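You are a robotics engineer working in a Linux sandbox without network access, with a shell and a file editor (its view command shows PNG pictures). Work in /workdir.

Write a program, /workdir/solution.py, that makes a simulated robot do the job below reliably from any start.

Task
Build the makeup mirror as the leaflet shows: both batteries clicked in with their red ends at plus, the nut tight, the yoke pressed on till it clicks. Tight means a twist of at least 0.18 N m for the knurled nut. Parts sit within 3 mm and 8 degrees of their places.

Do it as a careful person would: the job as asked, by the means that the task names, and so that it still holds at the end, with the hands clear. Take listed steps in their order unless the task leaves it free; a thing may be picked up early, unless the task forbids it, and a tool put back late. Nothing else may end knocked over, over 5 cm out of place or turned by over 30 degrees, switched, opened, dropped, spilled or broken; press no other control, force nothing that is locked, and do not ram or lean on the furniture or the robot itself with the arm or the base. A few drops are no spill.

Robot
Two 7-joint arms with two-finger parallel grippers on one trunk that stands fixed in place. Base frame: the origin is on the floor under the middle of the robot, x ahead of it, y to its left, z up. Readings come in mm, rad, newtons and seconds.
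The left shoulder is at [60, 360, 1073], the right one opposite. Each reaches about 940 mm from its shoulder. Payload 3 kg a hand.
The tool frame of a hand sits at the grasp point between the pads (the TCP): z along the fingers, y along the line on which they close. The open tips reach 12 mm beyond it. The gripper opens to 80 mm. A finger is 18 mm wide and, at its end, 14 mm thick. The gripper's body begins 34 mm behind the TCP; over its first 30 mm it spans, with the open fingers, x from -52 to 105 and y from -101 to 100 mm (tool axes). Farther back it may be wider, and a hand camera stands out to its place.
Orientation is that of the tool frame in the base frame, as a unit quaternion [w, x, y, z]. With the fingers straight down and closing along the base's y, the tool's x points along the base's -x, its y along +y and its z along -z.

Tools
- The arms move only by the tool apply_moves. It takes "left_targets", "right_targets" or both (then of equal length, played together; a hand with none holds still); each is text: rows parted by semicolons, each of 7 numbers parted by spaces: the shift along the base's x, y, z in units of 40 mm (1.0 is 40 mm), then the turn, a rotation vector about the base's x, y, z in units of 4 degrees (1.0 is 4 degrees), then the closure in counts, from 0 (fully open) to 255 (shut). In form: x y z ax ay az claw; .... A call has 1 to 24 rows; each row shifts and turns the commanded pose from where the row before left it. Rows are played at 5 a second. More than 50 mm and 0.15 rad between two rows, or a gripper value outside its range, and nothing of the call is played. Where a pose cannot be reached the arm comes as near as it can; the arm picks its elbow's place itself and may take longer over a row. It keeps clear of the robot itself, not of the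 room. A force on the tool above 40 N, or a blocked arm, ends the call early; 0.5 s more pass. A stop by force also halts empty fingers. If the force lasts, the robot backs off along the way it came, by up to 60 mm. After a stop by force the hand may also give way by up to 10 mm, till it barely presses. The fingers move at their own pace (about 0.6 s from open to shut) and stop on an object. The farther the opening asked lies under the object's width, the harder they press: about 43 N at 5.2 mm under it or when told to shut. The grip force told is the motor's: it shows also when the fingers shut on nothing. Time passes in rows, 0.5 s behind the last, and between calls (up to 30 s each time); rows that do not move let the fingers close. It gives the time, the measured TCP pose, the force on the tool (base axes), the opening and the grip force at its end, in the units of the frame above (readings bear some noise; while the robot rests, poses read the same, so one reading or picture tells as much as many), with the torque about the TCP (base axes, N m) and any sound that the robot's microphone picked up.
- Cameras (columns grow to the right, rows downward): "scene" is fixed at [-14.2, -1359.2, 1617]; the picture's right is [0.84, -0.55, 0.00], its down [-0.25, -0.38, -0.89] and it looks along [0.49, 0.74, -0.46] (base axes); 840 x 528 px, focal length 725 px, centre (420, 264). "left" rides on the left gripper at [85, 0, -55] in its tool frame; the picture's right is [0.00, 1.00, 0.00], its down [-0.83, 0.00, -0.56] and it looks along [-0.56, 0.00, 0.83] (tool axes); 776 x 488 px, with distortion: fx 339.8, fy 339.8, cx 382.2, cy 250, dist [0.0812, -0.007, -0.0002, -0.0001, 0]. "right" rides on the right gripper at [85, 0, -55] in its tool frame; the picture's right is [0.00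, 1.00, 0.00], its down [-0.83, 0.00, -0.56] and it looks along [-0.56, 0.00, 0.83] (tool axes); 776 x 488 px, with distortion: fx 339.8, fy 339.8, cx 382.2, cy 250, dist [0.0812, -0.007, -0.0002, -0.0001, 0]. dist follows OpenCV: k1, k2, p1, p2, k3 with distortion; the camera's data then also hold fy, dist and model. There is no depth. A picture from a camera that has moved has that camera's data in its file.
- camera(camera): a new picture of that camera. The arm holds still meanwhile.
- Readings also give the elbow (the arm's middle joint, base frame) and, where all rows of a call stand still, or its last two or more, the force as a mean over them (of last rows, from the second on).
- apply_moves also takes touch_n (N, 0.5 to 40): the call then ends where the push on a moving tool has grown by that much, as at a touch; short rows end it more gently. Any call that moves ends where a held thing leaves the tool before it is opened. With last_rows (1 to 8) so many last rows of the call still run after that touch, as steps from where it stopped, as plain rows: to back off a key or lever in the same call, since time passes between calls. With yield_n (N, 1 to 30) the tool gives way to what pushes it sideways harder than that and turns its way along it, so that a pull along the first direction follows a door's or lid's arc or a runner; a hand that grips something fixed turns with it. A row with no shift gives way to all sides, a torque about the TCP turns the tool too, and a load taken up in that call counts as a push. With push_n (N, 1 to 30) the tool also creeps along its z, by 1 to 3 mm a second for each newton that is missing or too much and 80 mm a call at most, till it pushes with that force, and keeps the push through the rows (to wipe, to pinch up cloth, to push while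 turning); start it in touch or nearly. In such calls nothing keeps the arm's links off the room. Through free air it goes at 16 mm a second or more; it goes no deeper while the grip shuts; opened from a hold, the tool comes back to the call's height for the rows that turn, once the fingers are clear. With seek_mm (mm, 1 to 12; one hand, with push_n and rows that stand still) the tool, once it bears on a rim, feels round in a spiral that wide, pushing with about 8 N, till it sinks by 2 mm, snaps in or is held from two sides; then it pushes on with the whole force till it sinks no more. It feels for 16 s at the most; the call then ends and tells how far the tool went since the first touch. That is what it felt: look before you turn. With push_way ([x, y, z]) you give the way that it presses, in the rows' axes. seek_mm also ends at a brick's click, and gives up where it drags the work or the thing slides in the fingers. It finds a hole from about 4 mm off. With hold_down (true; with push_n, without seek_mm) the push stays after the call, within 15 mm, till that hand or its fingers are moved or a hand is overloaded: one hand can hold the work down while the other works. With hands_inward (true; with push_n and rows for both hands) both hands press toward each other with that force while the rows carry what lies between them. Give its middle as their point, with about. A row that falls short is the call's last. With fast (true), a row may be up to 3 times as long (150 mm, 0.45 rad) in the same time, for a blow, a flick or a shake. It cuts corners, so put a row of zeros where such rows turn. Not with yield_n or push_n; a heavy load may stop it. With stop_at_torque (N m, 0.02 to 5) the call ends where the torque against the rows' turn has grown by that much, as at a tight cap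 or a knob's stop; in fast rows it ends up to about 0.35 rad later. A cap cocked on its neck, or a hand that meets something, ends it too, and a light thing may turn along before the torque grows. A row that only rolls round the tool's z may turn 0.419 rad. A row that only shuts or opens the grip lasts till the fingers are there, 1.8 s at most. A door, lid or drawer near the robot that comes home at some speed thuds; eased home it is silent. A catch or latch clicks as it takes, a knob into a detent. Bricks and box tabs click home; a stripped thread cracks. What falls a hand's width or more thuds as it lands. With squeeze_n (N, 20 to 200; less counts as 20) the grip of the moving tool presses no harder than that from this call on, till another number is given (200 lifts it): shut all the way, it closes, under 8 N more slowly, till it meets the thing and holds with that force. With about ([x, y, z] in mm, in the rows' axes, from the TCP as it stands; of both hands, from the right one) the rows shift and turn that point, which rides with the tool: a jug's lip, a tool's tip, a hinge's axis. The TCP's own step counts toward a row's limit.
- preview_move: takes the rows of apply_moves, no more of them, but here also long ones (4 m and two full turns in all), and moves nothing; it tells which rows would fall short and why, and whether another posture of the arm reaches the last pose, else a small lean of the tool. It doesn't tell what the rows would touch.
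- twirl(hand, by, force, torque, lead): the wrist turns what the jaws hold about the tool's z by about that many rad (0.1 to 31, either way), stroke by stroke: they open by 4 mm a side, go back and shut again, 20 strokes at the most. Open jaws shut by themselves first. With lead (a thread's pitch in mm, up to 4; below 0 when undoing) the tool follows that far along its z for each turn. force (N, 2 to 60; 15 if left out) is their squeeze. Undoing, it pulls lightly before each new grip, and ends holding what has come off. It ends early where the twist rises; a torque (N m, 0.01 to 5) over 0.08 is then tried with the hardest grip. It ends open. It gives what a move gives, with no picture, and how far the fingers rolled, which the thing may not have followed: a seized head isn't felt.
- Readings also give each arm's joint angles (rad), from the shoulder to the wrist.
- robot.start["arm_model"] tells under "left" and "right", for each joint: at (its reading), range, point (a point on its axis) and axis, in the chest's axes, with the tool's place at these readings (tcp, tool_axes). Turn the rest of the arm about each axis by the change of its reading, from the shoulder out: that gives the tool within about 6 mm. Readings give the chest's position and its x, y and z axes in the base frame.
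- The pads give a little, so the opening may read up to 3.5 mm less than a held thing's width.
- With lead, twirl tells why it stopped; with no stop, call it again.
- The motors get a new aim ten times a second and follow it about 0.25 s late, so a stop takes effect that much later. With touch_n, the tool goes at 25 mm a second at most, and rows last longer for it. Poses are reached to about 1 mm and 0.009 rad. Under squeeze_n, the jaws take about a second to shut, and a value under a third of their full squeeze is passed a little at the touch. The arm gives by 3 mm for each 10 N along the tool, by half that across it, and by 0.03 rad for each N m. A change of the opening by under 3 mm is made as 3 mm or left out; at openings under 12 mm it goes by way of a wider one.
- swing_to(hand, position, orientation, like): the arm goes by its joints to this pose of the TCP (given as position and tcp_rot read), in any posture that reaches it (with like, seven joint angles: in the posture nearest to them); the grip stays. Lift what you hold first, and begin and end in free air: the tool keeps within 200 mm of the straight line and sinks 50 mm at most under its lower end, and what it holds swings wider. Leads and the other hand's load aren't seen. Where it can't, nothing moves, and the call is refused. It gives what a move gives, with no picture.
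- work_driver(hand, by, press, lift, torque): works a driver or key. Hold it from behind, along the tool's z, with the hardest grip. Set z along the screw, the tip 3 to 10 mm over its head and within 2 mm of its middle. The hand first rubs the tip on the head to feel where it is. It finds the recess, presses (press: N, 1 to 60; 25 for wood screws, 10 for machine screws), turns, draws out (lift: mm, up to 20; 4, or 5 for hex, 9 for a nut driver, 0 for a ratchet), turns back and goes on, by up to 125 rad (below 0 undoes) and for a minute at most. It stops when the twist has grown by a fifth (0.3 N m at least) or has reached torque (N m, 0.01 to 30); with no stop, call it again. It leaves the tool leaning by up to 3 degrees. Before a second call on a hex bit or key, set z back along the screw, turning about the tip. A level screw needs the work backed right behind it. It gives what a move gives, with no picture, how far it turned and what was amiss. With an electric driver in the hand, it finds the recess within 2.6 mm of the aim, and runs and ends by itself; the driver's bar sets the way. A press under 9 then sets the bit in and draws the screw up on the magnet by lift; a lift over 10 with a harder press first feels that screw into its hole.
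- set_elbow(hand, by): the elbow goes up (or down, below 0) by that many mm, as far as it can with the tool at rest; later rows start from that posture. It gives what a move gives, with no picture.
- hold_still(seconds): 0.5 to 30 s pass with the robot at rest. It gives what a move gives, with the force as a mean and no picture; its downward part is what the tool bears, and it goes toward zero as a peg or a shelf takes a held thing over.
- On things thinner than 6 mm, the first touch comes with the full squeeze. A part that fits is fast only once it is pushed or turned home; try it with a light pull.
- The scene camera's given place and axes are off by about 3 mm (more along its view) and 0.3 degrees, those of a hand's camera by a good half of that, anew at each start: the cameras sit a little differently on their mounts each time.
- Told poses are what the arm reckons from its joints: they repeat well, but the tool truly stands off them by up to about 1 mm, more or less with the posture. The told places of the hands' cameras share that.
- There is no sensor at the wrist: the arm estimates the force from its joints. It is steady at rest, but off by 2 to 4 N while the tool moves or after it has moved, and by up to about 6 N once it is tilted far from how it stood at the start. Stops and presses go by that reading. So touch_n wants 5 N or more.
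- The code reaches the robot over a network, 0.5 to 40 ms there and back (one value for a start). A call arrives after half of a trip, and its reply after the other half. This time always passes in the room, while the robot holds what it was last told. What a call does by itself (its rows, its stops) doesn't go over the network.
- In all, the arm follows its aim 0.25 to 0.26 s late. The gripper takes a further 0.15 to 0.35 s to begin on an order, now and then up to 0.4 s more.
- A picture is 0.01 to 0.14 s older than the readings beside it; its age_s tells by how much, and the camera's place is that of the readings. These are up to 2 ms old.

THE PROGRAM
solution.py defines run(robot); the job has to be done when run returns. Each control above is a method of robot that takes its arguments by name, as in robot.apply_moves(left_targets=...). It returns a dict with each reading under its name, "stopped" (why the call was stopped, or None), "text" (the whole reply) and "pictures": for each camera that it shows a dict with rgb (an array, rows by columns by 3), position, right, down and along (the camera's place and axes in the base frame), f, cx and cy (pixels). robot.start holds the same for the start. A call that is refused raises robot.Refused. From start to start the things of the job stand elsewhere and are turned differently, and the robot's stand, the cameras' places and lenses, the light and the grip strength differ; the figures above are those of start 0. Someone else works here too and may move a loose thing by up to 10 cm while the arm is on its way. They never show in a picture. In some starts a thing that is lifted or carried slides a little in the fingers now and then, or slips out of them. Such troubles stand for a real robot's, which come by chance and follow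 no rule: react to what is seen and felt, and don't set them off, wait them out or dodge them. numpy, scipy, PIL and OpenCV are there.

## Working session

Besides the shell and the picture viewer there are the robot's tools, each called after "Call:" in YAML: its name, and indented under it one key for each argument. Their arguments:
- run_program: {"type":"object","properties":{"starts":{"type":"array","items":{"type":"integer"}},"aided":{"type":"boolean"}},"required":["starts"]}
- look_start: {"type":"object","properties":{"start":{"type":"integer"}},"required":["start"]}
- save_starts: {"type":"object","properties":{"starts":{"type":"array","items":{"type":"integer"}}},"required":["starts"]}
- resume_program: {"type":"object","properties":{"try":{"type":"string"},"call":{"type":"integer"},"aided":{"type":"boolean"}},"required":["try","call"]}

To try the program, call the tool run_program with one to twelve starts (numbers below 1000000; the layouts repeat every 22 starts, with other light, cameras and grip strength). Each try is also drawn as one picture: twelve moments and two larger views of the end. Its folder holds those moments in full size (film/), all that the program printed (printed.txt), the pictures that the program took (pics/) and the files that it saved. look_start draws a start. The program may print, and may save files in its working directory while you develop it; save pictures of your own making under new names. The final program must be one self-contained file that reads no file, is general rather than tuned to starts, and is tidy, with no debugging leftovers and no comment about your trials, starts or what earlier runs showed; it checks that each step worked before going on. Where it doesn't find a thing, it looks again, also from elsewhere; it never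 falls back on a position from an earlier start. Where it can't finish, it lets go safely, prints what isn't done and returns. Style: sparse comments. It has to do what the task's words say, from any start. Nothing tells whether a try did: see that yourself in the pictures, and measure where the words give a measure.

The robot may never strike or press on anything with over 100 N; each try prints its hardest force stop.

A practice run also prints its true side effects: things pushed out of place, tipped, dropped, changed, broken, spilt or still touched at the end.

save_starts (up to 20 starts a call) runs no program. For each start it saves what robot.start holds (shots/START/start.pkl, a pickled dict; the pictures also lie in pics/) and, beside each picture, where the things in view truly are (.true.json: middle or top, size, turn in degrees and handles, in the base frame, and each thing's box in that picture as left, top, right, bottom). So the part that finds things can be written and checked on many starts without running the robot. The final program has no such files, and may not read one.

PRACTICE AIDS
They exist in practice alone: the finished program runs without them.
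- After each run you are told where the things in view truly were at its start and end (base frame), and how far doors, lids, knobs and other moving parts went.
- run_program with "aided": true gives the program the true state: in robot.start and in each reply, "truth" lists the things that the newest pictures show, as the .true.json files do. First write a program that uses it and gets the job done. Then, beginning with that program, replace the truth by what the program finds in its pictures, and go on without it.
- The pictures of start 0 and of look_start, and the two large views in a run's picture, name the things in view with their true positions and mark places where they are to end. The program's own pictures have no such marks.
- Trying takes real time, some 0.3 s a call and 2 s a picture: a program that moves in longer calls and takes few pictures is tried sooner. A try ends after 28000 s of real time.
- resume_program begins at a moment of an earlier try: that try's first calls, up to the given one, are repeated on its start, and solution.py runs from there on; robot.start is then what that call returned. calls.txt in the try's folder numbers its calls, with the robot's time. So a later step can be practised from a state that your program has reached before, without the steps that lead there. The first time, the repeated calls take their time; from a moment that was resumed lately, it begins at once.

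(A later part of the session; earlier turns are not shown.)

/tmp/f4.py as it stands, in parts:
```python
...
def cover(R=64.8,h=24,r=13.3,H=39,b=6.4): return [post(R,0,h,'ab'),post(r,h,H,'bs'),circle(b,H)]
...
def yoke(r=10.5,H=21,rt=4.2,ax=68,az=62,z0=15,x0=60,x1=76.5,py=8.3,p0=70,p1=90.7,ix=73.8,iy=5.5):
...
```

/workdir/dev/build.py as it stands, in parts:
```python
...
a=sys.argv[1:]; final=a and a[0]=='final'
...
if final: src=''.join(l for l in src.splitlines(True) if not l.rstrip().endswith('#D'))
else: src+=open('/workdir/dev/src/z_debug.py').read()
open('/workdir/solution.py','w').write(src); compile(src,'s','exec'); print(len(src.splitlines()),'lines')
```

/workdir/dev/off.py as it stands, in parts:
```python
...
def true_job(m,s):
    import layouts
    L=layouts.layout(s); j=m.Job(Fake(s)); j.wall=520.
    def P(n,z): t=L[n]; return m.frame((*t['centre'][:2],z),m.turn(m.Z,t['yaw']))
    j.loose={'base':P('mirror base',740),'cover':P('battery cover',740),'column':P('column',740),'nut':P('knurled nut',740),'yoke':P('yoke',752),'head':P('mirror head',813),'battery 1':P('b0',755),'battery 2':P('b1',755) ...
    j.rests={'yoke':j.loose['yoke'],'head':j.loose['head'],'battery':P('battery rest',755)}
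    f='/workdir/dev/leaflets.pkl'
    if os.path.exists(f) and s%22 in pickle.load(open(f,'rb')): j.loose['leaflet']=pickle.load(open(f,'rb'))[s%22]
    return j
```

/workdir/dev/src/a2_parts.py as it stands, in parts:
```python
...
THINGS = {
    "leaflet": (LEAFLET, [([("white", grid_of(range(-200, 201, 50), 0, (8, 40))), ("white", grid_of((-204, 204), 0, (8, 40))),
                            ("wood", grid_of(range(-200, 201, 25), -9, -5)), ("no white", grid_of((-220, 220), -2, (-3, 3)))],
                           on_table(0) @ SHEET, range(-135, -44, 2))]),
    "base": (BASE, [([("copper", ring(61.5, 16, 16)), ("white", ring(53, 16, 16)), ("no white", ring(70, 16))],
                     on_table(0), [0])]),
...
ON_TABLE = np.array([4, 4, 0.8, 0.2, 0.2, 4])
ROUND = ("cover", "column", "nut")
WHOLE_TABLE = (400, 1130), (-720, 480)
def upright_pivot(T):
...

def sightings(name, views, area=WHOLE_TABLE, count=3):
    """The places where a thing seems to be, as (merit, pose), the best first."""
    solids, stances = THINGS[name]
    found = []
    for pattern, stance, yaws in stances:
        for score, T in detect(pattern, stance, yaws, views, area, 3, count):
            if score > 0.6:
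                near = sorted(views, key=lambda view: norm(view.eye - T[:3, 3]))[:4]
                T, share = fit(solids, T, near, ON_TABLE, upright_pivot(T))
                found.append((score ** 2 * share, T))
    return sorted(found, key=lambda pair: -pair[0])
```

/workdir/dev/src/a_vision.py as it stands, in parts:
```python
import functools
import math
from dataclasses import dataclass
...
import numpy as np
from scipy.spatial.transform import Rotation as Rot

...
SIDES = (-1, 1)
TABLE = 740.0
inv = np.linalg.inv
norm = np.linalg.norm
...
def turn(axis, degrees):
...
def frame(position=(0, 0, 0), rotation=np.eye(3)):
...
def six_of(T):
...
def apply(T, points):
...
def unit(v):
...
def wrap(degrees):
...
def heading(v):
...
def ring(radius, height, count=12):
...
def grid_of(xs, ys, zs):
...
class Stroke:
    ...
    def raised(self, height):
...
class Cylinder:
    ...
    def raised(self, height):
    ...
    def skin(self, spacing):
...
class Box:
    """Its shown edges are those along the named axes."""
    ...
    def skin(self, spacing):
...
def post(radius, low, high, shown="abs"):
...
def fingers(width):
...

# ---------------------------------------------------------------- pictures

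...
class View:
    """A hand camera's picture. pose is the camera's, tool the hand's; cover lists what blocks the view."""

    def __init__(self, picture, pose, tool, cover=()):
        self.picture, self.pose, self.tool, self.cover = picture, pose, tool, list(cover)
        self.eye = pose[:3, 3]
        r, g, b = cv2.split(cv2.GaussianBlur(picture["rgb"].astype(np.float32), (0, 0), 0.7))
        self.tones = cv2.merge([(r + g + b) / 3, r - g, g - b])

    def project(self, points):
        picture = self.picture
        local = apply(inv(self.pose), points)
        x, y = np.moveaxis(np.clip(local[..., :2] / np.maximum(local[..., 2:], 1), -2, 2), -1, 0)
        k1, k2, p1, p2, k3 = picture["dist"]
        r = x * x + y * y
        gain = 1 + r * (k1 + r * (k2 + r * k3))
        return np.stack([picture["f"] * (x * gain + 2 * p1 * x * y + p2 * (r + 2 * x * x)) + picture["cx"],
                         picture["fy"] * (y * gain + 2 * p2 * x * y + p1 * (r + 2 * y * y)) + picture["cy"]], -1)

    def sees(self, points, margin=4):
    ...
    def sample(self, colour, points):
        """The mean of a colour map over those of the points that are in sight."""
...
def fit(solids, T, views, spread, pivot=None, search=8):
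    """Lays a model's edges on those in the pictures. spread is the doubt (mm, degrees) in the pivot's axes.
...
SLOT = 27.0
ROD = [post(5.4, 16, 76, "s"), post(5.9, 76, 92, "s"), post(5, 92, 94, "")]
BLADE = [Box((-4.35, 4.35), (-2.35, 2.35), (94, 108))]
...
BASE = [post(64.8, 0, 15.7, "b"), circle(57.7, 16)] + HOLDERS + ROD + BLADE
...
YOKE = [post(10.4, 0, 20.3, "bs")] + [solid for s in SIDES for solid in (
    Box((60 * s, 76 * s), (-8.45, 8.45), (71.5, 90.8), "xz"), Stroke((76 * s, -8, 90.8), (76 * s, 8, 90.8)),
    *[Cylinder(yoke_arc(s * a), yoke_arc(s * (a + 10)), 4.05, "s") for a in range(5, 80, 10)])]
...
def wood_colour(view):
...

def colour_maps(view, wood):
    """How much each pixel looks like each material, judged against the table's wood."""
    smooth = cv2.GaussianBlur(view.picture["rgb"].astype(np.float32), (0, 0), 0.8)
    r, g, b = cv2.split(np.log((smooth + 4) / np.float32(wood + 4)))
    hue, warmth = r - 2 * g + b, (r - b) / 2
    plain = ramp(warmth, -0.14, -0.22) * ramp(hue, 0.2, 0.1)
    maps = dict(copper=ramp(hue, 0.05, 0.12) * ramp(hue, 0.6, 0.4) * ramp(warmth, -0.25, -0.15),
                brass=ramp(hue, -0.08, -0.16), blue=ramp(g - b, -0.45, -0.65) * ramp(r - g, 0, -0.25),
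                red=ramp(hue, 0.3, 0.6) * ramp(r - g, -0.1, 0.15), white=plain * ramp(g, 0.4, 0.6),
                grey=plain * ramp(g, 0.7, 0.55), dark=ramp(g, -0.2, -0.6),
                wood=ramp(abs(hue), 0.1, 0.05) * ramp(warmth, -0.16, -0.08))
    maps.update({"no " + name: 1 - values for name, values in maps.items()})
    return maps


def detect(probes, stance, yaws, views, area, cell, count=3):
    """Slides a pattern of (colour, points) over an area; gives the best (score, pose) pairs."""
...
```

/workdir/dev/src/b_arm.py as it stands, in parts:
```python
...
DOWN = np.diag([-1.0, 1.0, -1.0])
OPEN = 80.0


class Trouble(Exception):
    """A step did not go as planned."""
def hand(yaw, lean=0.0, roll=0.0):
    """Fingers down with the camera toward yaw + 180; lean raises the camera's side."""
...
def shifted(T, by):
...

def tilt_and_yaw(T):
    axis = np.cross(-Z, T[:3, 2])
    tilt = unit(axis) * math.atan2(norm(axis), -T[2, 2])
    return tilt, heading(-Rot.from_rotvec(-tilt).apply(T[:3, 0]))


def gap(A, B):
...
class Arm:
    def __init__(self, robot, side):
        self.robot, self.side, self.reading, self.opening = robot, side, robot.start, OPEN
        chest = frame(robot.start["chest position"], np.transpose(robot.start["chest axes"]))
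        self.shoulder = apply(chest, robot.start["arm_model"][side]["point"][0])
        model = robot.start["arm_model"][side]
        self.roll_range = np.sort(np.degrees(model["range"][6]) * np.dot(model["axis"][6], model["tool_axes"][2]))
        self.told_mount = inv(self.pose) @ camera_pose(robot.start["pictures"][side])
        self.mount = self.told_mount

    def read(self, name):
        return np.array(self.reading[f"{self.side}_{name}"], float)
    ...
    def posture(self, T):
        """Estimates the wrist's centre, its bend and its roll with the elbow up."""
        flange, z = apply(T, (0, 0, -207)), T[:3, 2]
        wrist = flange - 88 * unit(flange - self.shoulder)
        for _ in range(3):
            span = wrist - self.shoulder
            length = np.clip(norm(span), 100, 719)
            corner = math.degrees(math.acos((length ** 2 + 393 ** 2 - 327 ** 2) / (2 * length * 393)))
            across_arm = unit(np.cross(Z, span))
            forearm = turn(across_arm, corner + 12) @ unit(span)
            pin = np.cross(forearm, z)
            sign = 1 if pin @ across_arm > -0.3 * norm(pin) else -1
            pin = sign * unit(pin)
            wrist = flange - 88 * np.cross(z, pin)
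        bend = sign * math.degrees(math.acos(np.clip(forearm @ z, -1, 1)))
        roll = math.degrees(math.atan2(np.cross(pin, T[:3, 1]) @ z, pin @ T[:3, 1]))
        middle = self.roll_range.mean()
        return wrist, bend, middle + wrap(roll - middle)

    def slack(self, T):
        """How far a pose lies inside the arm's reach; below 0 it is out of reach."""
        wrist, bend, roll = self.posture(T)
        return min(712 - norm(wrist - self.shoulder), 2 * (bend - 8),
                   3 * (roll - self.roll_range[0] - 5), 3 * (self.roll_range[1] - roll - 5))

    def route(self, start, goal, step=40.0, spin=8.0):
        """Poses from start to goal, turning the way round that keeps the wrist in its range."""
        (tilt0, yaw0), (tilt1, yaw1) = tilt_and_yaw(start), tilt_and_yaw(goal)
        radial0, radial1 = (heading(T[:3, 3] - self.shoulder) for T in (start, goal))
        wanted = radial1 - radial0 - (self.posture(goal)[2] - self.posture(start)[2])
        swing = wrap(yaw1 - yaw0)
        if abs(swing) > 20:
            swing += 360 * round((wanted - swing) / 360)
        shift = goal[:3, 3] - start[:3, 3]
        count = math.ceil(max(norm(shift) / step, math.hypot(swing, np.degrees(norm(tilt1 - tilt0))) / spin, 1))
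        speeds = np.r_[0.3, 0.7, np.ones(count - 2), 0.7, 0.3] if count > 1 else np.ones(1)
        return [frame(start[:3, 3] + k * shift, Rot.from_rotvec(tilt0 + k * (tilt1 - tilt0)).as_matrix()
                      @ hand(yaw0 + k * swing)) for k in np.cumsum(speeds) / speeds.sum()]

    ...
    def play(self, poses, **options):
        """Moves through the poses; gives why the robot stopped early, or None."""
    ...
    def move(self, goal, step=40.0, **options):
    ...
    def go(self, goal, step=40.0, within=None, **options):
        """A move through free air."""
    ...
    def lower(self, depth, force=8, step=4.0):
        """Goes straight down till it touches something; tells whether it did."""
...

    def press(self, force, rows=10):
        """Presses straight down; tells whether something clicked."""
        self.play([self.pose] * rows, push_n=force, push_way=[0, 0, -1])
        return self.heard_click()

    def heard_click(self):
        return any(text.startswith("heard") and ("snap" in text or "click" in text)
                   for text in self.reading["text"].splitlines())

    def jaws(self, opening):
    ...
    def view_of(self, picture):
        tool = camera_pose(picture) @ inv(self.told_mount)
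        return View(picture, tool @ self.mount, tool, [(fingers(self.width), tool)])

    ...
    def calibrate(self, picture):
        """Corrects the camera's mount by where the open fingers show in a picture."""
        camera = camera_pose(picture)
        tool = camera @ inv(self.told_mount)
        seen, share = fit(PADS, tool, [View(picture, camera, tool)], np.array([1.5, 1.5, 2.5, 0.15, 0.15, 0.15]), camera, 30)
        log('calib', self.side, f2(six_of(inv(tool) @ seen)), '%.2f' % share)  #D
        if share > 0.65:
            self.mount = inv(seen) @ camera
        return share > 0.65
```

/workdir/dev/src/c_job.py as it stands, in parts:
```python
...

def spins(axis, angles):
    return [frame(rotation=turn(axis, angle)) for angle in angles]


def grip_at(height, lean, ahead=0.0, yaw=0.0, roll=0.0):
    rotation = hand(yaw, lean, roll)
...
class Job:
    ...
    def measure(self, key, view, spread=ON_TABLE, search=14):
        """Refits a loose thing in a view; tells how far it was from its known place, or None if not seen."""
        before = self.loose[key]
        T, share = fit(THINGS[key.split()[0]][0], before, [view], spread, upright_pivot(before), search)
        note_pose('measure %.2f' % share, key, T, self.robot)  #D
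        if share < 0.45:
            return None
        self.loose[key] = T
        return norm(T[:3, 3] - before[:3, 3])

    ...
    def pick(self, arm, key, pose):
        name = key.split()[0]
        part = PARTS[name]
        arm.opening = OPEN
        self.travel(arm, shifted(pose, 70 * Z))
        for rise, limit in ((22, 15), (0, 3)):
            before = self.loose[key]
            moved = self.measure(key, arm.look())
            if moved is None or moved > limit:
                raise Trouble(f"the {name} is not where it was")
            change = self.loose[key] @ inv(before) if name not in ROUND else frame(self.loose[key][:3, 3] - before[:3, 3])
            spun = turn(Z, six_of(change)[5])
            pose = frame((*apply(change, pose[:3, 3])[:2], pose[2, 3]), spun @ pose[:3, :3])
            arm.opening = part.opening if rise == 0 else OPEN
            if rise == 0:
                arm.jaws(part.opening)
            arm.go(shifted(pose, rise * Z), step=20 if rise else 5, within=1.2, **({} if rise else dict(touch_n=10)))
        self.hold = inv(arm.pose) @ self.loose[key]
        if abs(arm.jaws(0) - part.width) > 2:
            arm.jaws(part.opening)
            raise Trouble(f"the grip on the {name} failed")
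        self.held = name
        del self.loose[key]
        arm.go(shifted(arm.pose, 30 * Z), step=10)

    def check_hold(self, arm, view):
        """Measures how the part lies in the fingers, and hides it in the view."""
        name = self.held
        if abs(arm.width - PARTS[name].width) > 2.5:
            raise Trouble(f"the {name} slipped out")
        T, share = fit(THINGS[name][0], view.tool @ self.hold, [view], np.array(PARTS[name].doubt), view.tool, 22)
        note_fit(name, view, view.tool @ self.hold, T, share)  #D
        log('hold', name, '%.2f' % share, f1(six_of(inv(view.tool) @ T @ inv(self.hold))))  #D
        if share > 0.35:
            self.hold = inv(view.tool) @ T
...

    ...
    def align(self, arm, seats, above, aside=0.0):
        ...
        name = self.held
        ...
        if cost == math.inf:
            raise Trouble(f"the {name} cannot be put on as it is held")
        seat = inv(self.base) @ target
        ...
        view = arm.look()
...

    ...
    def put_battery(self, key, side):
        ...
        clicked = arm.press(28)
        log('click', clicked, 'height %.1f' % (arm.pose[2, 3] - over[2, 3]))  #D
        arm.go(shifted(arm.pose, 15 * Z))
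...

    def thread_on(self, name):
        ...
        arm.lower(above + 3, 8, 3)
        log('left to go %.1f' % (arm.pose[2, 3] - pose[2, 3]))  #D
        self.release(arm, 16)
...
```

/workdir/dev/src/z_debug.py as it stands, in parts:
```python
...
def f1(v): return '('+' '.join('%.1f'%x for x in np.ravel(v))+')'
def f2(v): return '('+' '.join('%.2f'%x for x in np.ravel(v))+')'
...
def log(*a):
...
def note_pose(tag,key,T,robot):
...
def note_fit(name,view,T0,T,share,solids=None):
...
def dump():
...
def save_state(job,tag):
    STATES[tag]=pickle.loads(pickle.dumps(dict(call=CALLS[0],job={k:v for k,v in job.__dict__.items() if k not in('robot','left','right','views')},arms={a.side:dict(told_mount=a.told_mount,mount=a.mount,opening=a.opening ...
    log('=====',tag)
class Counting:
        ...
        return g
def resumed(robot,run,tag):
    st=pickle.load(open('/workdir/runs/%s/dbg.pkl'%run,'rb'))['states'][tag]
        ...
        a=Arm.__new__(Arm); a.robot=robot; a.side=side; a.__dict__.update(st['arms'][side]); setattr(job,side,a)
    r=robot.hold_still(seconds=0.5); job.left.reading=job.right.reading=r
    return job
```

```bash
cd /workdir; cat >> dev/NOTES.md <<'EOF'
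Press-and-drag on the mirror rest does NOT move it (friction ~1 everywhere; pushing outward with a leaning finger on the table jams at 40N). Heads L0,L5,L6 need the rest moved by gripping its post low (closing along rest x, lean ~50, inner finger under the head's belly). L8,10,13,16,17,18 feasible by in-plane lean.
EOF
cp -r dev/src dev/src_v1
python3 - <<'EOF'
p='/workdir/dev/src/a_vision.py'; s=open(p).read()
s=s.replace("from scipy.spatial.transform import Rotation as Rot","from scipy.spatial import cKDTree\nfrom scipy.spatial.transform import Rotation as Rot")
s=s.replace('''    def __init__(self, picture, pose, tool, cover=()):
        self.picture, self.pose, self.tool, self.cover = picture, pose, tool, list(cover)
''','''    def __init__(self, picture, pose, tool, cover=(), wood=None):
        self.picture, self.pose, self.tool, self.cover, self.wood = picture, pose, tool, list(cover), wood
''')
s=s.replace('''    def project(self, points):
        picture = self.picture''','''    @functools.cached_property
    def colours(self):
        return colour_maps(self.picture["rgb"], wood_colour(self) if self.wood is None else self.wood)

    def project(self, points):
        picture = self.picture''')
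s=s.replace('''def colour_maps(view, wood):''','''def colour_maps(rgb, wood):''').replace('''smooth = cv2.GaussianBlur(view.picture["rgb"].astype''','''smooth = cv2.GaussianBlur(rgb.astype''')
open(p,'w').write(s)

p='/workdir/dev/src/b_arm.py'; s=open(p).read()
s=s.replace('''        self.mount = self.told_mount

''','''        self.mount, self.calibrated, self.wood = self.told_mount, False, None

''')
s=s.replace('''[(fingers(self.width), tool)])''','''[(fingers(self.width), tool)], self.wood)''')
s=s.replace('''            self.mount = inv(seen) @ camera
        return share > 0.65''','''            self.mount, self.calibrated = inv(seen) @ camera, True''')
s=s.replace('''"""Estimates the wrist's centre, its bend and its roll with the elbow up."""''','''"""Estimates the wrist's centre, the forearm's direction, and the wrist's bend and roll, with the elbow up."""''')
s=s.replace("return wrist, bend, middle + wrap(roll - middle)","return Posture(wrist, forearm, bend, middle + wrap(roll - middle))")
s=s.replace('''        wrist, bend, roll = self.posture(T)
        return min(712 - norm(wrist - self.shoulder), 2 * (bend - 8),''','''        wrist, _, bend, roll = self.posture(T)
        return min(714 - norm(wrist - self.shoulder), bend + 10,''')
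s=s.replace("self.posture(goal)[2] - self.posture(start)[2]","self.posture(goal).roll - self.posture(start).roll")
s=s.replace('''OPEN = 80.0
''','''OPEN = 80.0
Posture = collections.namedtuple("Posture", "wrist forearm bend roll")
''')
s=s.replace('''    def press(self, force, rows=10):
        """Presses straight down; tells whether something clicked."""
        self.play([self.pose] * rows, push_n=force, push_way=[0, 0, -1])
        return self.heard_click()

    def heard_click(self):
        return any(text.startswith("heard") and ("snap" in text or "click" in text)
                   for text in self.reading["text"].splitlines())
''','''    def rise(self, height, step=20.0):
        stopped = self.move(shifted(self.pose, height * Z), step)
        if stopped:
            raise Trouble(stopped)

    def press(self):
        """Presses straight down, harder each time, till something clicks; tells whether it did."""
        for force in (24, 32, 39):
            self.lower(20, force, 1.2)
            if any(text.startswith("heard") and ("snap" in text or "click" in text)
                   for text in self.reading["text"].splitlines()):
                return True
        return False
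''')
open(p,'w').write(s)
p='/workdir/dev/src/a_vision.py'; s=open(p).read()
s=s.replace("import functools\n","import collections\nimport functools\n")
open(p,'w').write(s)
EOF
cat > dev/src/c_plan.py <<'EOF'


# ---------------------------------------------------------------- room to move

HAND = [Box((-20.5, 20.5), (-101, 101), (-60, -34)), Box((-28, 28), (-101, 101), (-105, -60)),
        Box((-52, -20), (-17, 17), (-82, -45)), Box((78, 112), (-18, 18), (-82, -50)),
        Box((20, 55), (-9, 9), (-100, -80)), Box((55, 85), (-9, 9), (-92, -70)), Box((-48, 48), (-48, 48), (-260, -105))]
HAND_CORNERS = np.concatenate([grid_of(*box.limits) for box in HAND])
RESTS = {"battery rest": [Box((-45, 45), (-40, 40), (-15, -7))], "yoke rest": [Box((-40, 40), (-40, 40), (-12, 0)), post(4, 0, 15)],
         "head rest": [Box((-85, 85), (-40, 40), (-73, -61))] + [Box((60 * s, 77 * s), (-9, 9), (-61, 6)) for s in SIDES]}
SKINS = {name: np.concatenate([solid.skin(14 if name == "leaflet" else 6) for solid in solids if solid.solid])
         for name, solids in [*((name, thing[0]) for name, thing in THINGS.items()), *RESTS.items()]}


def distance_to(boxes, points):
    limits = np.array([box.limits for box in boxes])
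    beyond = np.maximum(limits[:, None, :, 0] - points, points - limits[:, None, :, 1])
    return (norm(np.maximum(beyond, 0), axis=2) + np.minimum(beyond.max(2), 0)).min(initial=100)


def stand(x, y, z, rotation=np.eye(3)):
    return frame((x, y, z), rotation)


def spins(axis, angles):
    return [frame(rotation=turn(axis, angle)) for angle in angles]


def grip_at(height, lean, ahead=0.0, yaw=0.0):
    rotation = hand(yaw, lean)
    return frame(height * Z + ahead * rotation[:, 2], rotation)


def kind(key):
    return key.rstrip(" 12")


@dataclass
class Part:
    """grips are (cost, hand pose) in the part's frame; they hold for each of its turns. seat is its height in the base."""
    width: float
    opening: float
    seat: float
    grips: list
    turns: list
    doubt: tuple = (1.5, 0.5, 2.5, 1.5, 4, 1.5)


ANY_YAW = spins(Z, range(0, 360, 15))
HALF_TURN = spins(Z, (0, 180))
PARTS = {
    "base": Part(11.8, 40, 0, [(lean / 10, grip_at(84, lean)) for lean in (0, 15, 30, 45)], ANY_YAW),
    "battery": Part(49.5, 66, 27, [(abs(lean) / 10, grip_at(0, lean, -8, 90)) for lean in range(-20, 41, 10)], HALF_TURN,
                    (0.8, 0.5, 1.5, 2, 0.1, 2)),
    "cover": Part(26.6, 56, 16, [(abs(lean - 42) / 3, shifted(grip_at(43.5, lean), 1.3 * X)) for lean in (42, 47)], ANY_YAW),
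    "column": Part(21.1, 50, 55, [(abs(lean) / 10, grip_at(24 + lean / 15, lean)) for lean in (0, 15, 30)], ANY_YAW),
    "nut": Part(31.0, 60, 80, [(lean / 10, grip_at(14 + lean / 15, lean)) for lean in (0, 15, 30)], ANY_YAW),
    "yoke": Part(20.9, 44, 94, [(0, grip_at(17, 0, yaw=yaw)) for yaw in (-19, 19)], HALF_TURN, (1.5, 0.5, 2.5, 2, 4, 3)),
    "head": Part(16.0, 50, 179, [(abs(lean) / 10 + abs(around) / 15, frame(turn(Y, around) @ (47 * Z), hand(0, lean)))
                                 for lean in range(-50, 51, 10) for around in (0, 20, 40, -20, -40) if lean * around >= 0], HALF_TURN),
}


class Table:
    """What is known to lie where, and what the hands can do there."""

    def __init__(self):
        self.loose, self.fitted, self.wall, self.views = {}, [], 480.0, []

    @property
    def base(self):
        return self.loose["base"]

    def has(self, name):
        return any(name == fitted for fitted, _ in self.fitted)

    def obstacles(self, *without):
        things = [(kind(key), T) for key, T in self.loose.items() if key not in without]
        if "base" in self.loose and "base" not in without:
            things += [(name, self.base @ T) for name, T in self.fitted]
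        return np.concatenate([apply(T, SKINS[name]) for name, T in things] + [np.zeros((1, 3))])

    def room(self, arm, T, width, points, gripped=np.zeros((0, 3))):
        """The least gap between the arm and the points, the table or the wall; the fingers may touch gripped."""
        local = apply(inv(T), points[norm(points - apply(T, (0, 0, -80)), axis=1) < 220])
        wrist, forearm, _, _ = arm.posture(T)
        along = np.clip((wrist - points) @ forearm, 0, 250)
        corners = apply(T, HAND_CORNERS)
        return min(distance_to(HAND + fingers(width), local), distance_to(HAND, apply(inv(T), gripped)),
                   norm(points - wrist + along[:, None] * forearm, axis=1).min() - 70,
                   corners[:, 2].min() - TABLE, wrist[2] - TABLE - 70,
                   self.wall - corners[:, 1].max(), self.wall - wrist[1] - 130)

    def effort(self, arm, T, width, points, gripped=np.zeros((0, 3)), rise=70):
        """The cost of coming down to a pose; infinite where it is out of reach or in the way of something."""
        slack = min(arm.slack(T), arm.slack(shifted(T, rise * Z)))
        room = math.inf if slack >= 0 else -1
        for up in (0, 12, 30, 55):
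            if room >= 0:
                room = min(room, self.room(arm, shifted(T, up * Z), width, points, gripped))
        if room < 0:
            return math.inf
        return 4 * math.exp(-slack / 15) + 8 * math.exp(-room / 4) + abs(arm.posture(T).roll - arm.posture(arm.pose).roll) / 400

    def plan_place(self, arm, name, hold, targets, points):
        """The cost, target and hand pose of the easiest way to put a held part at one of the targets."""
        poses = [target @ inv(hold) for target in targets]
        costs = [self.effort(arm, pose, PARTS[name].width + 8, points) for pose in poses]
        best = np.argmin(costs)
        return costs[best], targets[best], poses[best]

    def plan_grip(self, arm, key, targets, T=None):
        """The cost and hand pose of the easiest grip on a loose part that also serves to put it at one of the targets."""
        name, T, points = kind(key), self.loose[key] if T is None else T, self.obstacles(key)
        part, gripped = PARTS[name], apply(T, SKINS[name])
        options = [(cost + self.effort(arm, T @ spin @ grip, part.opening, points, gripped), spin @ grip)
                   for cost, grip in part.grips for spin in part.turns]
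        best = math.inf, None
        for cost, grip in sorted(options, key=lambda option: option[0])[:16]:
            if cost < best[0] - 0.5:
                cost += self.plan_place(arm, name, inv(grip), targets, points)[0]
                best = min(best, (cost, T @ grip), key=lambda option: option[0])
        log('plan', arm.side, key, '%.1f' % best[0], best[1] is not None and 'yaw %.0f tilt %.0f' % (tilt_and_yaw(best[1])[1], np.degrees(norm(tilt_and_yaw(best[1])[0]))))  #D
        return best

    def plan_way(self, arm, goal, load=None):
        """Poses that lead up, over what is in the way, and down to the goal; load is the held part's skin."""
        points, start = self.obstacles(), arm.pose
        nearby = cKDTree(points)

        def clearance(T):
            room = min(self.room(arm, T, OPEN, points), arm.slack(T) + 25)
            if load is None:
                return room
            carried = apply(T, load)
            return min(room, nearby.query(carried, distance_upper_bound=30)[0].min(), carried[:, 2].min() - TABLE)

        ways = []
        for inward in (0, 70, 140):
            for height in TABLE + np.arange(40 if load is not None else 165, 360, 25):
                ends = [shifted(T, max(0, height - T[2, 3]) * Z) for T in (start, goal)]
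                inner = [shifted(T, inward * unit((arm.shoulder - T[:3, 3]) * (1, 1, 0))) for T in ends if inward]
                stops = [start, ends[0], *inner, ends[1], goal]
                legs = [arm.route(a, b) if max(gap(a, b)) > 0.01 else [] for a, b in zip(stops, stops[1:])]
                least = min(map(clearance, ends + sum(legs[1:-1], [])))
                ways.append((least, sum(legs, [])))
                if least > 16:
                    log('way', inward, height, round(least))  #D
                    return ways[-1][1]
        least, poses = max(ways, key=lambda way: way[0])
        log('way poor', round(least))  #D
        if least < 0:
            raise Trouble("there is no free way")
        return poses

    def is_bare(self, spot, radius, nearby):
        """Whether a round spot is on the table, with no other thing on it."""
        if nearby.query(spot[:2])[0] < radius:
            return False
        edge = ring(radius, TABLE, 16) + (*spot[:2], 0)
        return all(any(view.sample("no wood", point[None]) < 0.5 for view in self.views if view.sees(point[None])[0])
                   for point in edge[edge[:, 0] < 600])

    def find_wall(self):
        """The wall on the left runs along the table's edge."""
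        view, ys = self.views[0], np.arange(380, 700, 5)
        wood = [y for y in ys if view.sample("wood", grid_of(range(620, 800, 15), y, TABLE)) > 0.5]
        self.wall = max(wood, default=440) + 20.0
        log('wall', self.wall)  #D
EOF
cat > dev/src/d_job.py <<'EOF'


# ---------------------------------------------------------------- the job

ANYHOW = np.array([5, 5, 6, 8, 8, 8])
LOOKOUTS = {"left": (150,), "right": (-130, -460)}
PARKED = {"left": stand(530, 150, 1380, hand(0)), "right": stand(500, -480, 1120, hand(0))}


class Job(Table):
    def __init__(self, robot):
        super().__init__()
        self.robot = robot
        self.left, self.right = Arm(robot, "left"), Arm(robot, "right")
        self.arm, self.lost, self.held, self.hold, self.rest_home = self.left, set(), None, None, None

    def use(self, arm):
        if arm is not self.arm:
            self.park()
            self.arm = arm

    def park(self):
        self.arm.opening = OPEN
        self.travel(PARKED[self.arm.side])

    def travel(self, goal):
        load = apply(self.hold, SKINS[kind(self.held)]) if self.held else None
        poses = self.plan_way(self.arm, goal, load)
        stopped = poses and self.arm.play(poses)
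        if stopped:
            raise Trouble(stopped)
        if max(gap(self.arm.pose, goal)) > 3:
            self.arm.go(goal)

    # ------------------------------------------------------------ looking

    def survey(self):
        for arm in (self.left, self.right):
            self.use(arm)
            pictures = [self.robot.start["pictures"][arm.side]]
            for y in LOOKOUTS[arm.side]:
                arm.go(stand(570, y, 1030, hand(0, 12)))
                pictures.insert(0, arm.look().picture)
            for picture in pictures[::-1]:
                if not arm.calibrated:
                    arm.calibrate(picture)
            self.views += [arm.view_of(picture) for picture in pictures]
            arm.wood = wood_colour(arm.view_of(pictures[0]))
        self.find_wall()
        for name in THINGS:
            found = sightings(name, self.views)
            for i, key in enumerate(("battery 1", "battery 2") if name == "battery" else (name,)):
                if i < len(found):
                    self.note(key, found[i])
                elif name != "leaflet":
                    self.lost.add(key)
            if found and name in ("leaflet", "base", "head", "yoke"):
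                for view in self.views:
                    view.cover.append((THINGS[name][0], found[0]))
        if not self.lost & {"battery 1", "battery 2"}:
            first, second = self.loose["battery 1"], self.loose["battery 2"]
            self.loose["battery rest"] = frame((first + second)[:3, 3] / 2, first[:3, :3])

    def note(self, key, T):
        self.loose[key] = T
        self.lost.discard(key)
        if key in ("yoke", "head") and T[2, 2] > 0.95 and T[2, 3] > TABLE + 8:
            self.loose[key + " rest"] = T
        note_pose('note', key, T, self.robot)  #D

    def look(self):
        view = self.arm.look()
        if self.held:
            self.check_hold(view)
        return view

    def look_at(self, point, distance, bearing=0):
        """Takes a picture of a point from about that far and that side; gives None where the arm has no room for it."""
        arm, points = self.arm, self.obstacles()
        for farther, lean in ((1, 20), (1, 5), (1, -10), (1.3, 5), (1.3, -10), (1.3, -25), (1.8, -25)):
            T = frame(rotation=hand(heading(point - arm.shoulder) + bearing, lean))
            aim = farther * distance * np.array([0.4 if self.held else 0, -0.1, 1])
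            T = shifted(T, point - apply(T @ arm.mount, aim))
            if arm.slack(T) > 10 and self.room(arm, T, OPEN, points) > (125 if self.held == "head" else 25):
                arm.opening = 0 if self.held else OPEN
                self.travel(T)
                return self.look()
        return None

    def model(self, key):
        """A thing's solids; the base's include what is fitted on it, as far as that shows."""
        if key != "base":
            return THINGS[kind(key)][0]
        solids = BASE[:1] + ROD if self.has("cover") else BASE
        if self.has("cover") and not self.has("yoke"):
            solids = solids + BLADE
        return solids + [solid.raised(T[2, 3]) for name, T in self.fitted if name != "battery" and name != "head"
                         for solid in THINGS[name][0]]

    def find(self, key):
        """Looks for a thing: first where it was, then all over the table, and from several sides."""
        last = self.loose.get(key)
        spots = [(*last[:2, 3], TABLE)] * (last is not None) + [(720, y, TABLE) for y in (-100, -450, 220)]
        looks_like, lift = ("cover", 16) if key == "base" and self.has("cover") else (kind(key), 0)
        others = [T[:3, 3] for other, T in self.loose.items() if other != key and other not in self.lost and kind(other) == looks_like]
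        others += [apply(self.base, T[:3, 3]) for name, T in self.fitted if name == looks_like and key != "base"]
        for bearing in (0, 70, -70):
            for spot in np.array(spots):
                view = self.look_at(spot, 330, bearing)
                for T in sightings(looks_like, [view], [(v - 270, v + 270) for v in spot[:2]], lift) if view else ():
                    if all(norm(T[:3, 3] - other) > 15 for other in others) and self.confirm(key, shifted(T, -lift * Z), view, bearing):
                        return
        raise Trouble(f"the {kind(key)} was not found")

    def confirm(self, key, T, view, bearing):
        """Takes a second look at a sighting from another side, and notes its pose if it holds."""
        before, self.loose[key] = self.loose.get(key), T
        for other in (55, -55, 0):
            second = self.look_at(T[:3, 3], 240, bearing + other)
            if second:
                T, share = fit(self.model(key), T, [view, second], ON_TABLE if key == "base" else ANYHOW, upright_pivot(T), 14)
                log('confirm %.2f' % share)  #D
                if share > 0.4:
                    self.note(key, levelled(kind(key), T))
                    return True
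                break
        del self.loose[key]
        if before is not None:
            self.loose[key] = before
        return False

    def measure(self, key, view, limit, spread=ON_TABLE):
        """Refits a loose thing in a view, where it is expected within the limit."""
        before = self.loose[key]
        T, share = fit(self.model(key), before, [view], np.array(spread), upright_pivot(before), 14)
        note_fit(key, view, before, T, share, self.model(key))  #D
        note_pose('measure %.2f' % share, key, T, self.robot)  #D
        if share < 0.38 or norm(T[:3, 3] - before[:3, 3]) > limit:
            self.lost.add(key)
            raise Trouble(f"the {kind(key)} is not where it was")
        self.loose[key] = T

    def check_base(self, view):
        self.measure("base", view, 10, (2, 2, 1, 0.2, 0.2, 1.5))

    def read_base(self):
        """Finds the base's exact place and turn: by its plus marks, else by the blade or the yoke."""
        self.use(self.right)
        if "base" in self.lost:
            self.find("base")
        self.lost.add("base")
        if not self.has("cover"):
            view = self.look_at(apply(self.base, 20 * Z), 250)
            if view is None:
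                raise Trouble("the base cannot be looked at")
            T = fit(BASE[:2], self.base, [view], ON_TABLE, search=14)[0]
            marks = grid_of((36, 38.7, 41.5), (-SLOT, SLOT), 16)
            options = [(view.sample("red", apply(T @ spin, marks)), T @ spin) for spin in spins(Z, range(0, 360, 2))]
        else:
            feature, height, distance = ([solid.raised(94) for solid in YOKE], 150, 250) if self.has("yoke") else (BLADE, 108, 85)
            views = [view for bearing in (0, 70) if (view := self.look_at(apply(self.base, height * Z), distance, bearing))]
            if not views:
                raise Trouble("the base cannot be looked at")
            view = views[-1]
            self.check_base(view)
            pivot = upright_pivot(shifted(self.base, height * Z))
            fits = [fit(feature, self.base @ spin, views, np.array([1, 1, 1, 0.1, 0.1, 8]), pivot, 6) for spin in spins(Z, range(-90, 90, 10))]
            options = [(share, frame(self.base[:3, 3], turn(Z, heading(T[:, 0])))) for T, share in fits]
        merit, T = max(options, key=lambda option: option[0])
        note_pose('turn %.2f' % merit, 'base', T, self.robot)  #D
        if merit < 0.3:
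            raise Trouble("the base's turn was not seen")
        self.loose["base"] = T
        self.check_base(view)
        self.lost.discard("base")

    # ------------------------------------------------------------ handling

    def pick(self, key, pose):
        arm, name = self.arm, kind(key)
        part = PARTS[name]
        arm.opening = OPEN
        self.travel(shifted(pose, 70 * Z))
        for limit in (15, 4):
            before = self.loose[key]
            self.measure(key, arm.look(), limit)
            spun = turn(Z, 0 if name in ROUND else six_of(self.loose[key] @ inv(before))[5])
            pose = frame(spun @ (pose - before)[:3, 3] + (*self.loose[key][:2, 3], before[2, 3]), spun @ pose[:3, :3])
            if limit == 15:
                arm.go(shifted(pose, 22 * Z), step=20)
        arm.jaws(part.opening)
        self.lost.add(key)
        arm.go(pose, step=5, within=1.2, touch_n=10)
        if abs(arm.jaws(0) - part.width) > 2:
            raise Trouble(f"the grip on the {name} failed")
        self.lost.discard(key)
        self.held, self.hold = key, inv(pose) @ self.loose.pop(key)
        if name == "yoke":
            # The pads settle on the nearest flats of the hub.
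            askew = wrap(2 * heading(self.hold[:, 0])) / 2
            self.hold = frame(rotation=turn(Z, math.copysign(11.25, askew) - askew)) @ self.hold
        arm.rise(25, 10)

    def check_hold(self, view):
        """Measures how the part lies in the fingers, and hides it in the view."""
        name = kind(self.held)
        if abs(self.arm.width - PARTS[name].width) > 3:
            raise Trouble(f"the {name} slipped out")
        fits = [fit(THINGS[name][0], view.tool @ self.hold, [view], wider * np.array(PARTS[name].doubt), view.tool, search)
                for wider, search in ((1, 12), (2.5, 30))]
        T, share = fits[fits[1][1] > fits[0][1] + 0.08]
        note_fit(name, view, view.tool @ self.hold, T, share)  #D
        log('hold', name, '%.2f %.2f' % (fits[0][1], fits[1][1]), f1(six_of(inv(view.tool) @ T @ inv(self.hold))))  #D
        if share > 0.3:
            self.hold = inv(view.tool) @ T
        view.cover.append((THINGS[name][0], view.tool @ self.hold))

    def release(self, extra):
        """Lets go; the part counts as lost till it has been seen again."""
        key, self.held = self.held, None
        self.loose[key] = self.arm.pose @ self.hold
        self.lost.add(key)
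        self.arm.jaws(min(OPEN, PARTS[kind(key)].width + extra))
        return key

    def put_down(self, targets):
        arm, name = self.arm, kind(self.held)
        self.look()
        cost, target, pose = self.plan_place(arm, name, self.hold, targets, self.obstacles())
        if cost == math.inf:
            raise Trouble(f"the {name} cannot be put down as it is held")
        self.travel(shifted(pose, 20 * Z))
        arm.lower(28, 10 if name == "base" else 7, 3)
        key = self.release(18)
        arm.rise(45)
        arm.jaws(OPEN)
        self.loose[key] = target
        self.measure(key, arm.look(), 15)
        self.lost.discard(key)

    def bare_spots(self, key, radius):
        """Free places on the table, the nearest to a thing first."""
        nearby = cKDTree(self.obstacles(key)[:, :2])
        spots = grid_of(range(500, 821, 15), range(-520, 300, 15), TABLE)
        here = self.loose[key] if key in self.loose else self.arm.pose
        return (spot for spot in spots[np.argsort(norm(spots - here[:3, 3], axis=1))] if self.is_bare(spot, radius, nearby))

    def bring_closer(self, key, targets):
        """Has either hand move a part to where the right one can take it well."""
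        name, tried = kind(key), []
        height, radius = (7, 45) if name == "battery" else (0, 85 if name == "cover" else 50)
        for spot in self.bare_spots(key, radius):
            if norm((spot - self.right.shoulder)[:2]) > (830 if name == "cover" else 760) or any(norm(spot - old) < 40 for old in tried):
                continue
            tried.append(spot)
            for turned in spins(Z, range(0, 360, 60) if name == "battery" else (0,)):
                place = shifted(turned, spot + height * Z)
                if self.plan_grip(self.right, key, targets, place)[0] < 25:
                    places = [place @ spin for spin in (spins(X, range(-60, 61, 10)) if name == "battery" else ANY_YAW)]
                    for arm in (self.right, self.left):
                        cost, pose = self.plan_grip(arm, key, places)
                        if cost < 25:
                            self.use(arm)
                            self.pick(key, pose)
                            return self.put_down(places)
            if len(tried) > 10:
                break
        raise Trouble(f"the {name} is out of reach")

    def fetch(self, keys, seats):
        """Has the right hand take one of the parts, so that it can be put at one of the seats in the base."""
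        if self.held in keys and self.arm is self.right:
            return
        for key in self.lost.intersection(keys):
            self.find(key)
        targets = [self.base @ seat for seat in seats]
        for last in (False, True):
            cost, pose, key = min(((*self.plan_grip(self.right, key, targets), key) for key in keys), key=lambda plan: plan[0])
            if pose is not None:
                self.use(self.right)
                return self.pick(key, pose)
            if last or key == "yoke":
                raise Trouble(f"the {kind(key)} cannot be gripped where it is")
            self.pull_rest() if key == "head" else self.bring_closer(key, targets)

    def align(self, seats, above, aside=0.0):
        """Brings the held part exactly over one of its seats, that much above it; gives the seat and the hand's pose there."""
        arm, name = self.arm, kind(self.held)
        self.look()
        cost, target, pose = self.plan_place(arm, name, self.hold, [self.base @ seat for seat in seats], self.obstacles())
        if cost == math.inf:
            raise Trouble(f"the {name} cannot be put on as it is held")
        seat = inv(self.base) @ target
        for _ in range(3):
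            self.travel(shifted(pose, (above + 22) * Z - aside * unit(pose[:3, 0] * (1, 1, 0))))
            self.check_base(self.look())
            before, pose = pose, self.base @ seat @ inv(self.hold)
            if max(gap(before, pose)) < 5:
                break
        for up in (22, 8, 0):
            arm.go(shifted(pose, (above + up) * Z), step=20, within=1.0 if up == 0 else None, **({} if up == 22 else dict(touch_n=10)))
        return seat, pose

    def set_in(self, pose, slack=6):
        """Lowers the held part till it touches, and makes sure that it went all the way."""
        arm = self.arm
        arm.lower(arm.pose[2, 3] - pose[2, 3] + 5, 8, 3)
        target = pose @ self.hold
        log('left to go %.1f' % (arm.pose[2, 3] - pose[2, 3]))  #D
        if arm.pose[2, 3] - pose[2, 3] > 2.5:
            self.look()
            if (arm.pose @ self.hold)[2, 3] - target[2, 3] > slack:
                raise Trouble(f"the {kind(self.held)} did not go on")

    def seat_error(self, name, seat, view):
        """How far a part is seen off its seat, in mm and degrees of tilt, and its pose."""
        expected = self.base @ seat
        view.cover.append((ROD + BLADE, self.base))
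        T, share = fit(THINGS[name][0], expected, [view], np.array([1, 1, 3, 2, 2, 2]), search=14)
        view.cover.pop()
        note_fit(name, view, expected, T, share)  #D
        log('seat', name, '%.2f' % share, f1(six_of(inv(expected) @ T)))  #D
        if share < 0.38:
            raise Trouble(f"the {name} is not on the base")
        return norm((T - expected)[:3, 3]), norm(six_of(inv(expected) @ T)[3:]), T

    def check_seat(self, key, seat, view):
        name = kind(key)
        if name != "cover":
            self.check_base(view)
        distance, tilt, self.loose[key] = self.seat_error(name, seat, view)
        self.lost.discard(key)
        if distance > 3.5 or tilt > 6:
            raise Trouble(f"the {name} is not seated")
        del self.loose[key]
        self.fitted.append((name, seat))

    # ------------------------------------------------------------ the steps

    def handy(self, T, points, spare):
        """Whether the right hand can do all the work on a base that stands there."""
        arm, radial = self.right, heading(T[:3, 3] - self.right.shoulder)
        poses = [stand(*T[:2, 3], TABLE + height, hand(radial)) for height in (90, 270)]
        if not self.has("cover"):
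            poses += [T @ stand(0, side * SLOT, height) @ grip_at(0, 10, -8, 90 * side) for side in SIDES for height in (38, 90)]
        if min(map(arm.slack, poses)) < spare:
            return False
        poses += [stand(*T[:2, 3], TABLE + 94, hand(radial + yaw)) for yaw in range(-100, 201, 30)]
        return all(self.room(arm, pose, 60, points) > spare for pose in poses)

    def set_base(self):
        """Reads the base, and shifts or turns it a little where the hand could not work on it."""
        self.read_base()
        points, base = self.obstacles("base"), self.base
        if self.handy(base, points, 3):
            return
        nearby = cKDTree(points[:, :2])
        for x, y, angle in sorted(grid_of(range(-160, 161, 10), range(-160, 161, 10), range(-45, 46, 5)), key=lambda v: norm(v * (1, 1, 1.5))):
            place = frame(base[:3, 3] + (x, y, 0), turn(Z, angle) @ base[:3, :3])
            if nearby.query(place[:2, 3])[0] > 75 and self.handy(place, points, 16) and self.is_bare(place[:3, 3], 75, nearby):
                log('base goes by', x, y, angle)  #D
                pose = self.plan_grip(self.right, "base", [place])[1]
                if pose is not None:
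                    self.pick("base", pose)
                    self.put_down([place])
                    return self.read_base()
                break
        raise Trouble("the base is out of reach")

    def put_battery(self):
        keys = [key for key in ("battery 1", "battery 2") if key in self.loose or key in self.lost or key == self.held]
        taken = [T[1, 3] for name, T in self.fitted if name == "battery"]
        seats = [stand(0, y, 38) @ spin for y in (-SLOT, SLOT) if y not in taken for spin in spins(X, range(-60, 61, 5))]
        self.fetch(keys, seats)
        arm, side = self.right, np.sign(self.align(seats, 5)[0][1, 3])
        arm.lower(14, 6, 2)
        key, slot = self.release(8), stand(0, side * SLOT, PARTS["battery"].seat)
        over = self.base @ slot @ grip_at(7, 10, -12, 90 * side)
        arm.rise(10)
        arm.go(shifted(over, 11 * Z), within=1)
        arm.jaws(0)
        arm.lower(14, 6, 2)
        clicked = arm.press()
        log('click', clicked, 'height %.1f' % (arm.pose[2, 3] - over[2, 3]))  #D
        arm.rise(15)
        arm.opening = OPEN
        arm.rise(50)
        view = arm.look()
        if not clicked:
            raise Trouble("the battery did not click in")
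        self.check_seat(key, slot, view)
        red = [view.sample("red", apply(self.base @ slot, grid_of((15 * end, 19 * end), 0, 0))) for end in SIDES]
        log('red ends', f2(red))  #D

    def thread_on(self, name):
        """Lowers the cover, the column or the nut over the rod; the nut stays on top of the thread."""
        height = PARTS[name].seat + (10 if name == "nut" else 0)
        seats = [shifted(spin, height * Z) for spin in ANY_YAW]
        self.fetch([name], seats)
        pose = self.align(seats, 113 - height, 110 if name == "cover" else 0)[1]
        self.set_in(pose)
        self.release(18)
        self.right.rise(124 - height)
        self.right.jaws(OPEN)
        self.check_seat(name, stand(0, 0, height), self.right.look())

    def screw_nut(self):
        arm = self.right
        first = heading(self.base[:3, 3] - arm.shoulder) - arm.roll_range[0] - 20
        turned = 0
        arm.opening = 44
        self.travel(stand(*self.base[:2, 3], TABLE + 140, hand(first)))
        self.check_base(arm.look())
        for _ in range(12):
            arm.opening = 44
            grip = stand(*self.base[:2, 3], TABLE + 104 - min(10, 1.75 * turned / 360), hand(first))
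            arm.spin((first - tilt_and_yaw(arm.pose)[1] + 20) % 360 - 20)
            arm.go(grip, within=1)
            arm.jaws(0)
            start = arm.pose
            if turned < 1700:
                stopped = arm.spin(-280)
            else:
                stopped = arm.spin(-280, 6, stop_at_torque=0.3, push_n=12, push_way=[0, 0, -1])
            turned += (tilt_and_yaw(start)[1] - tilt_and_yaw(arm.pose)[1]) % 360
            log('turned %.0f' % turned)  #D
            arm.jaws(44)
            if stopped:
                break
        arm.rise(45)
        arm.jaws(OPEN)
        self.fitted.pop()
        self.check_seat("nut", stand(0, 0, PARTS["nut"].seat), arm.look())

    def put_yoke(self):
        arm, seats = self.right, [shifted(spin, PARTS["yoke"].seat * Z) for spin in HALF_TURN]
        if not self.held:
            self.read_base()
        self.fetch(["yoke"], seats)
        seat, pose = self.align(seats, 19)
        self.set_in(pose)
        clicked = arm.press()
        log('click', clicked, 'height %.1f' % (arm.pose[2, 3] - pose[2, 3]))  #D
        self.release(18)
        askew = wrap(2 * heading(self.hold[:, 0])) / 2
        arm.spin(math.copysign(8, askew))
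        arm.rise(100)
        arm.jaws(OPEN)
        self.check_seat("yoke", seat, arm.look())
        if not clicked:
            raise Trouble("the yoke did not click")

    def put_head(self):
        arm, seats = self.right, [shifted(spin, PARTS["head"].seat * Z) for spin in HALF_TURN]
        self.fetch(["head"], seats)
        seat, pose = self.align(seats, 20)
        self.set_in(pose, 4)
        self.release(30)
        arm.rise(45)
        arm.jaws(OPEN)
        self.check_seat("head", seat, arm.look())

    def pull_rest(self):
        raise Trouble("the head is out of reach")

    def recover(self):
        """Frees the hand after a mishap, and notes a part that it has lost."""
        arm = self.arm
        arm.reading = self.robot.hold_still(seconds=1.0)
        if self.held and abs(arm.width - PARTS[kind(self.held)].width) > 3:
            self.release(0)
        if not self.held:
            arm.jaws(min(OPEN, arm.width + 14))
        if arm.pose[2, 3] < TABLE + 260:
            arm.move(shifted(arm.pose, 30 * Z), 10)

    def build(self):
        """Does the steps in turn; gives those that are not done."""
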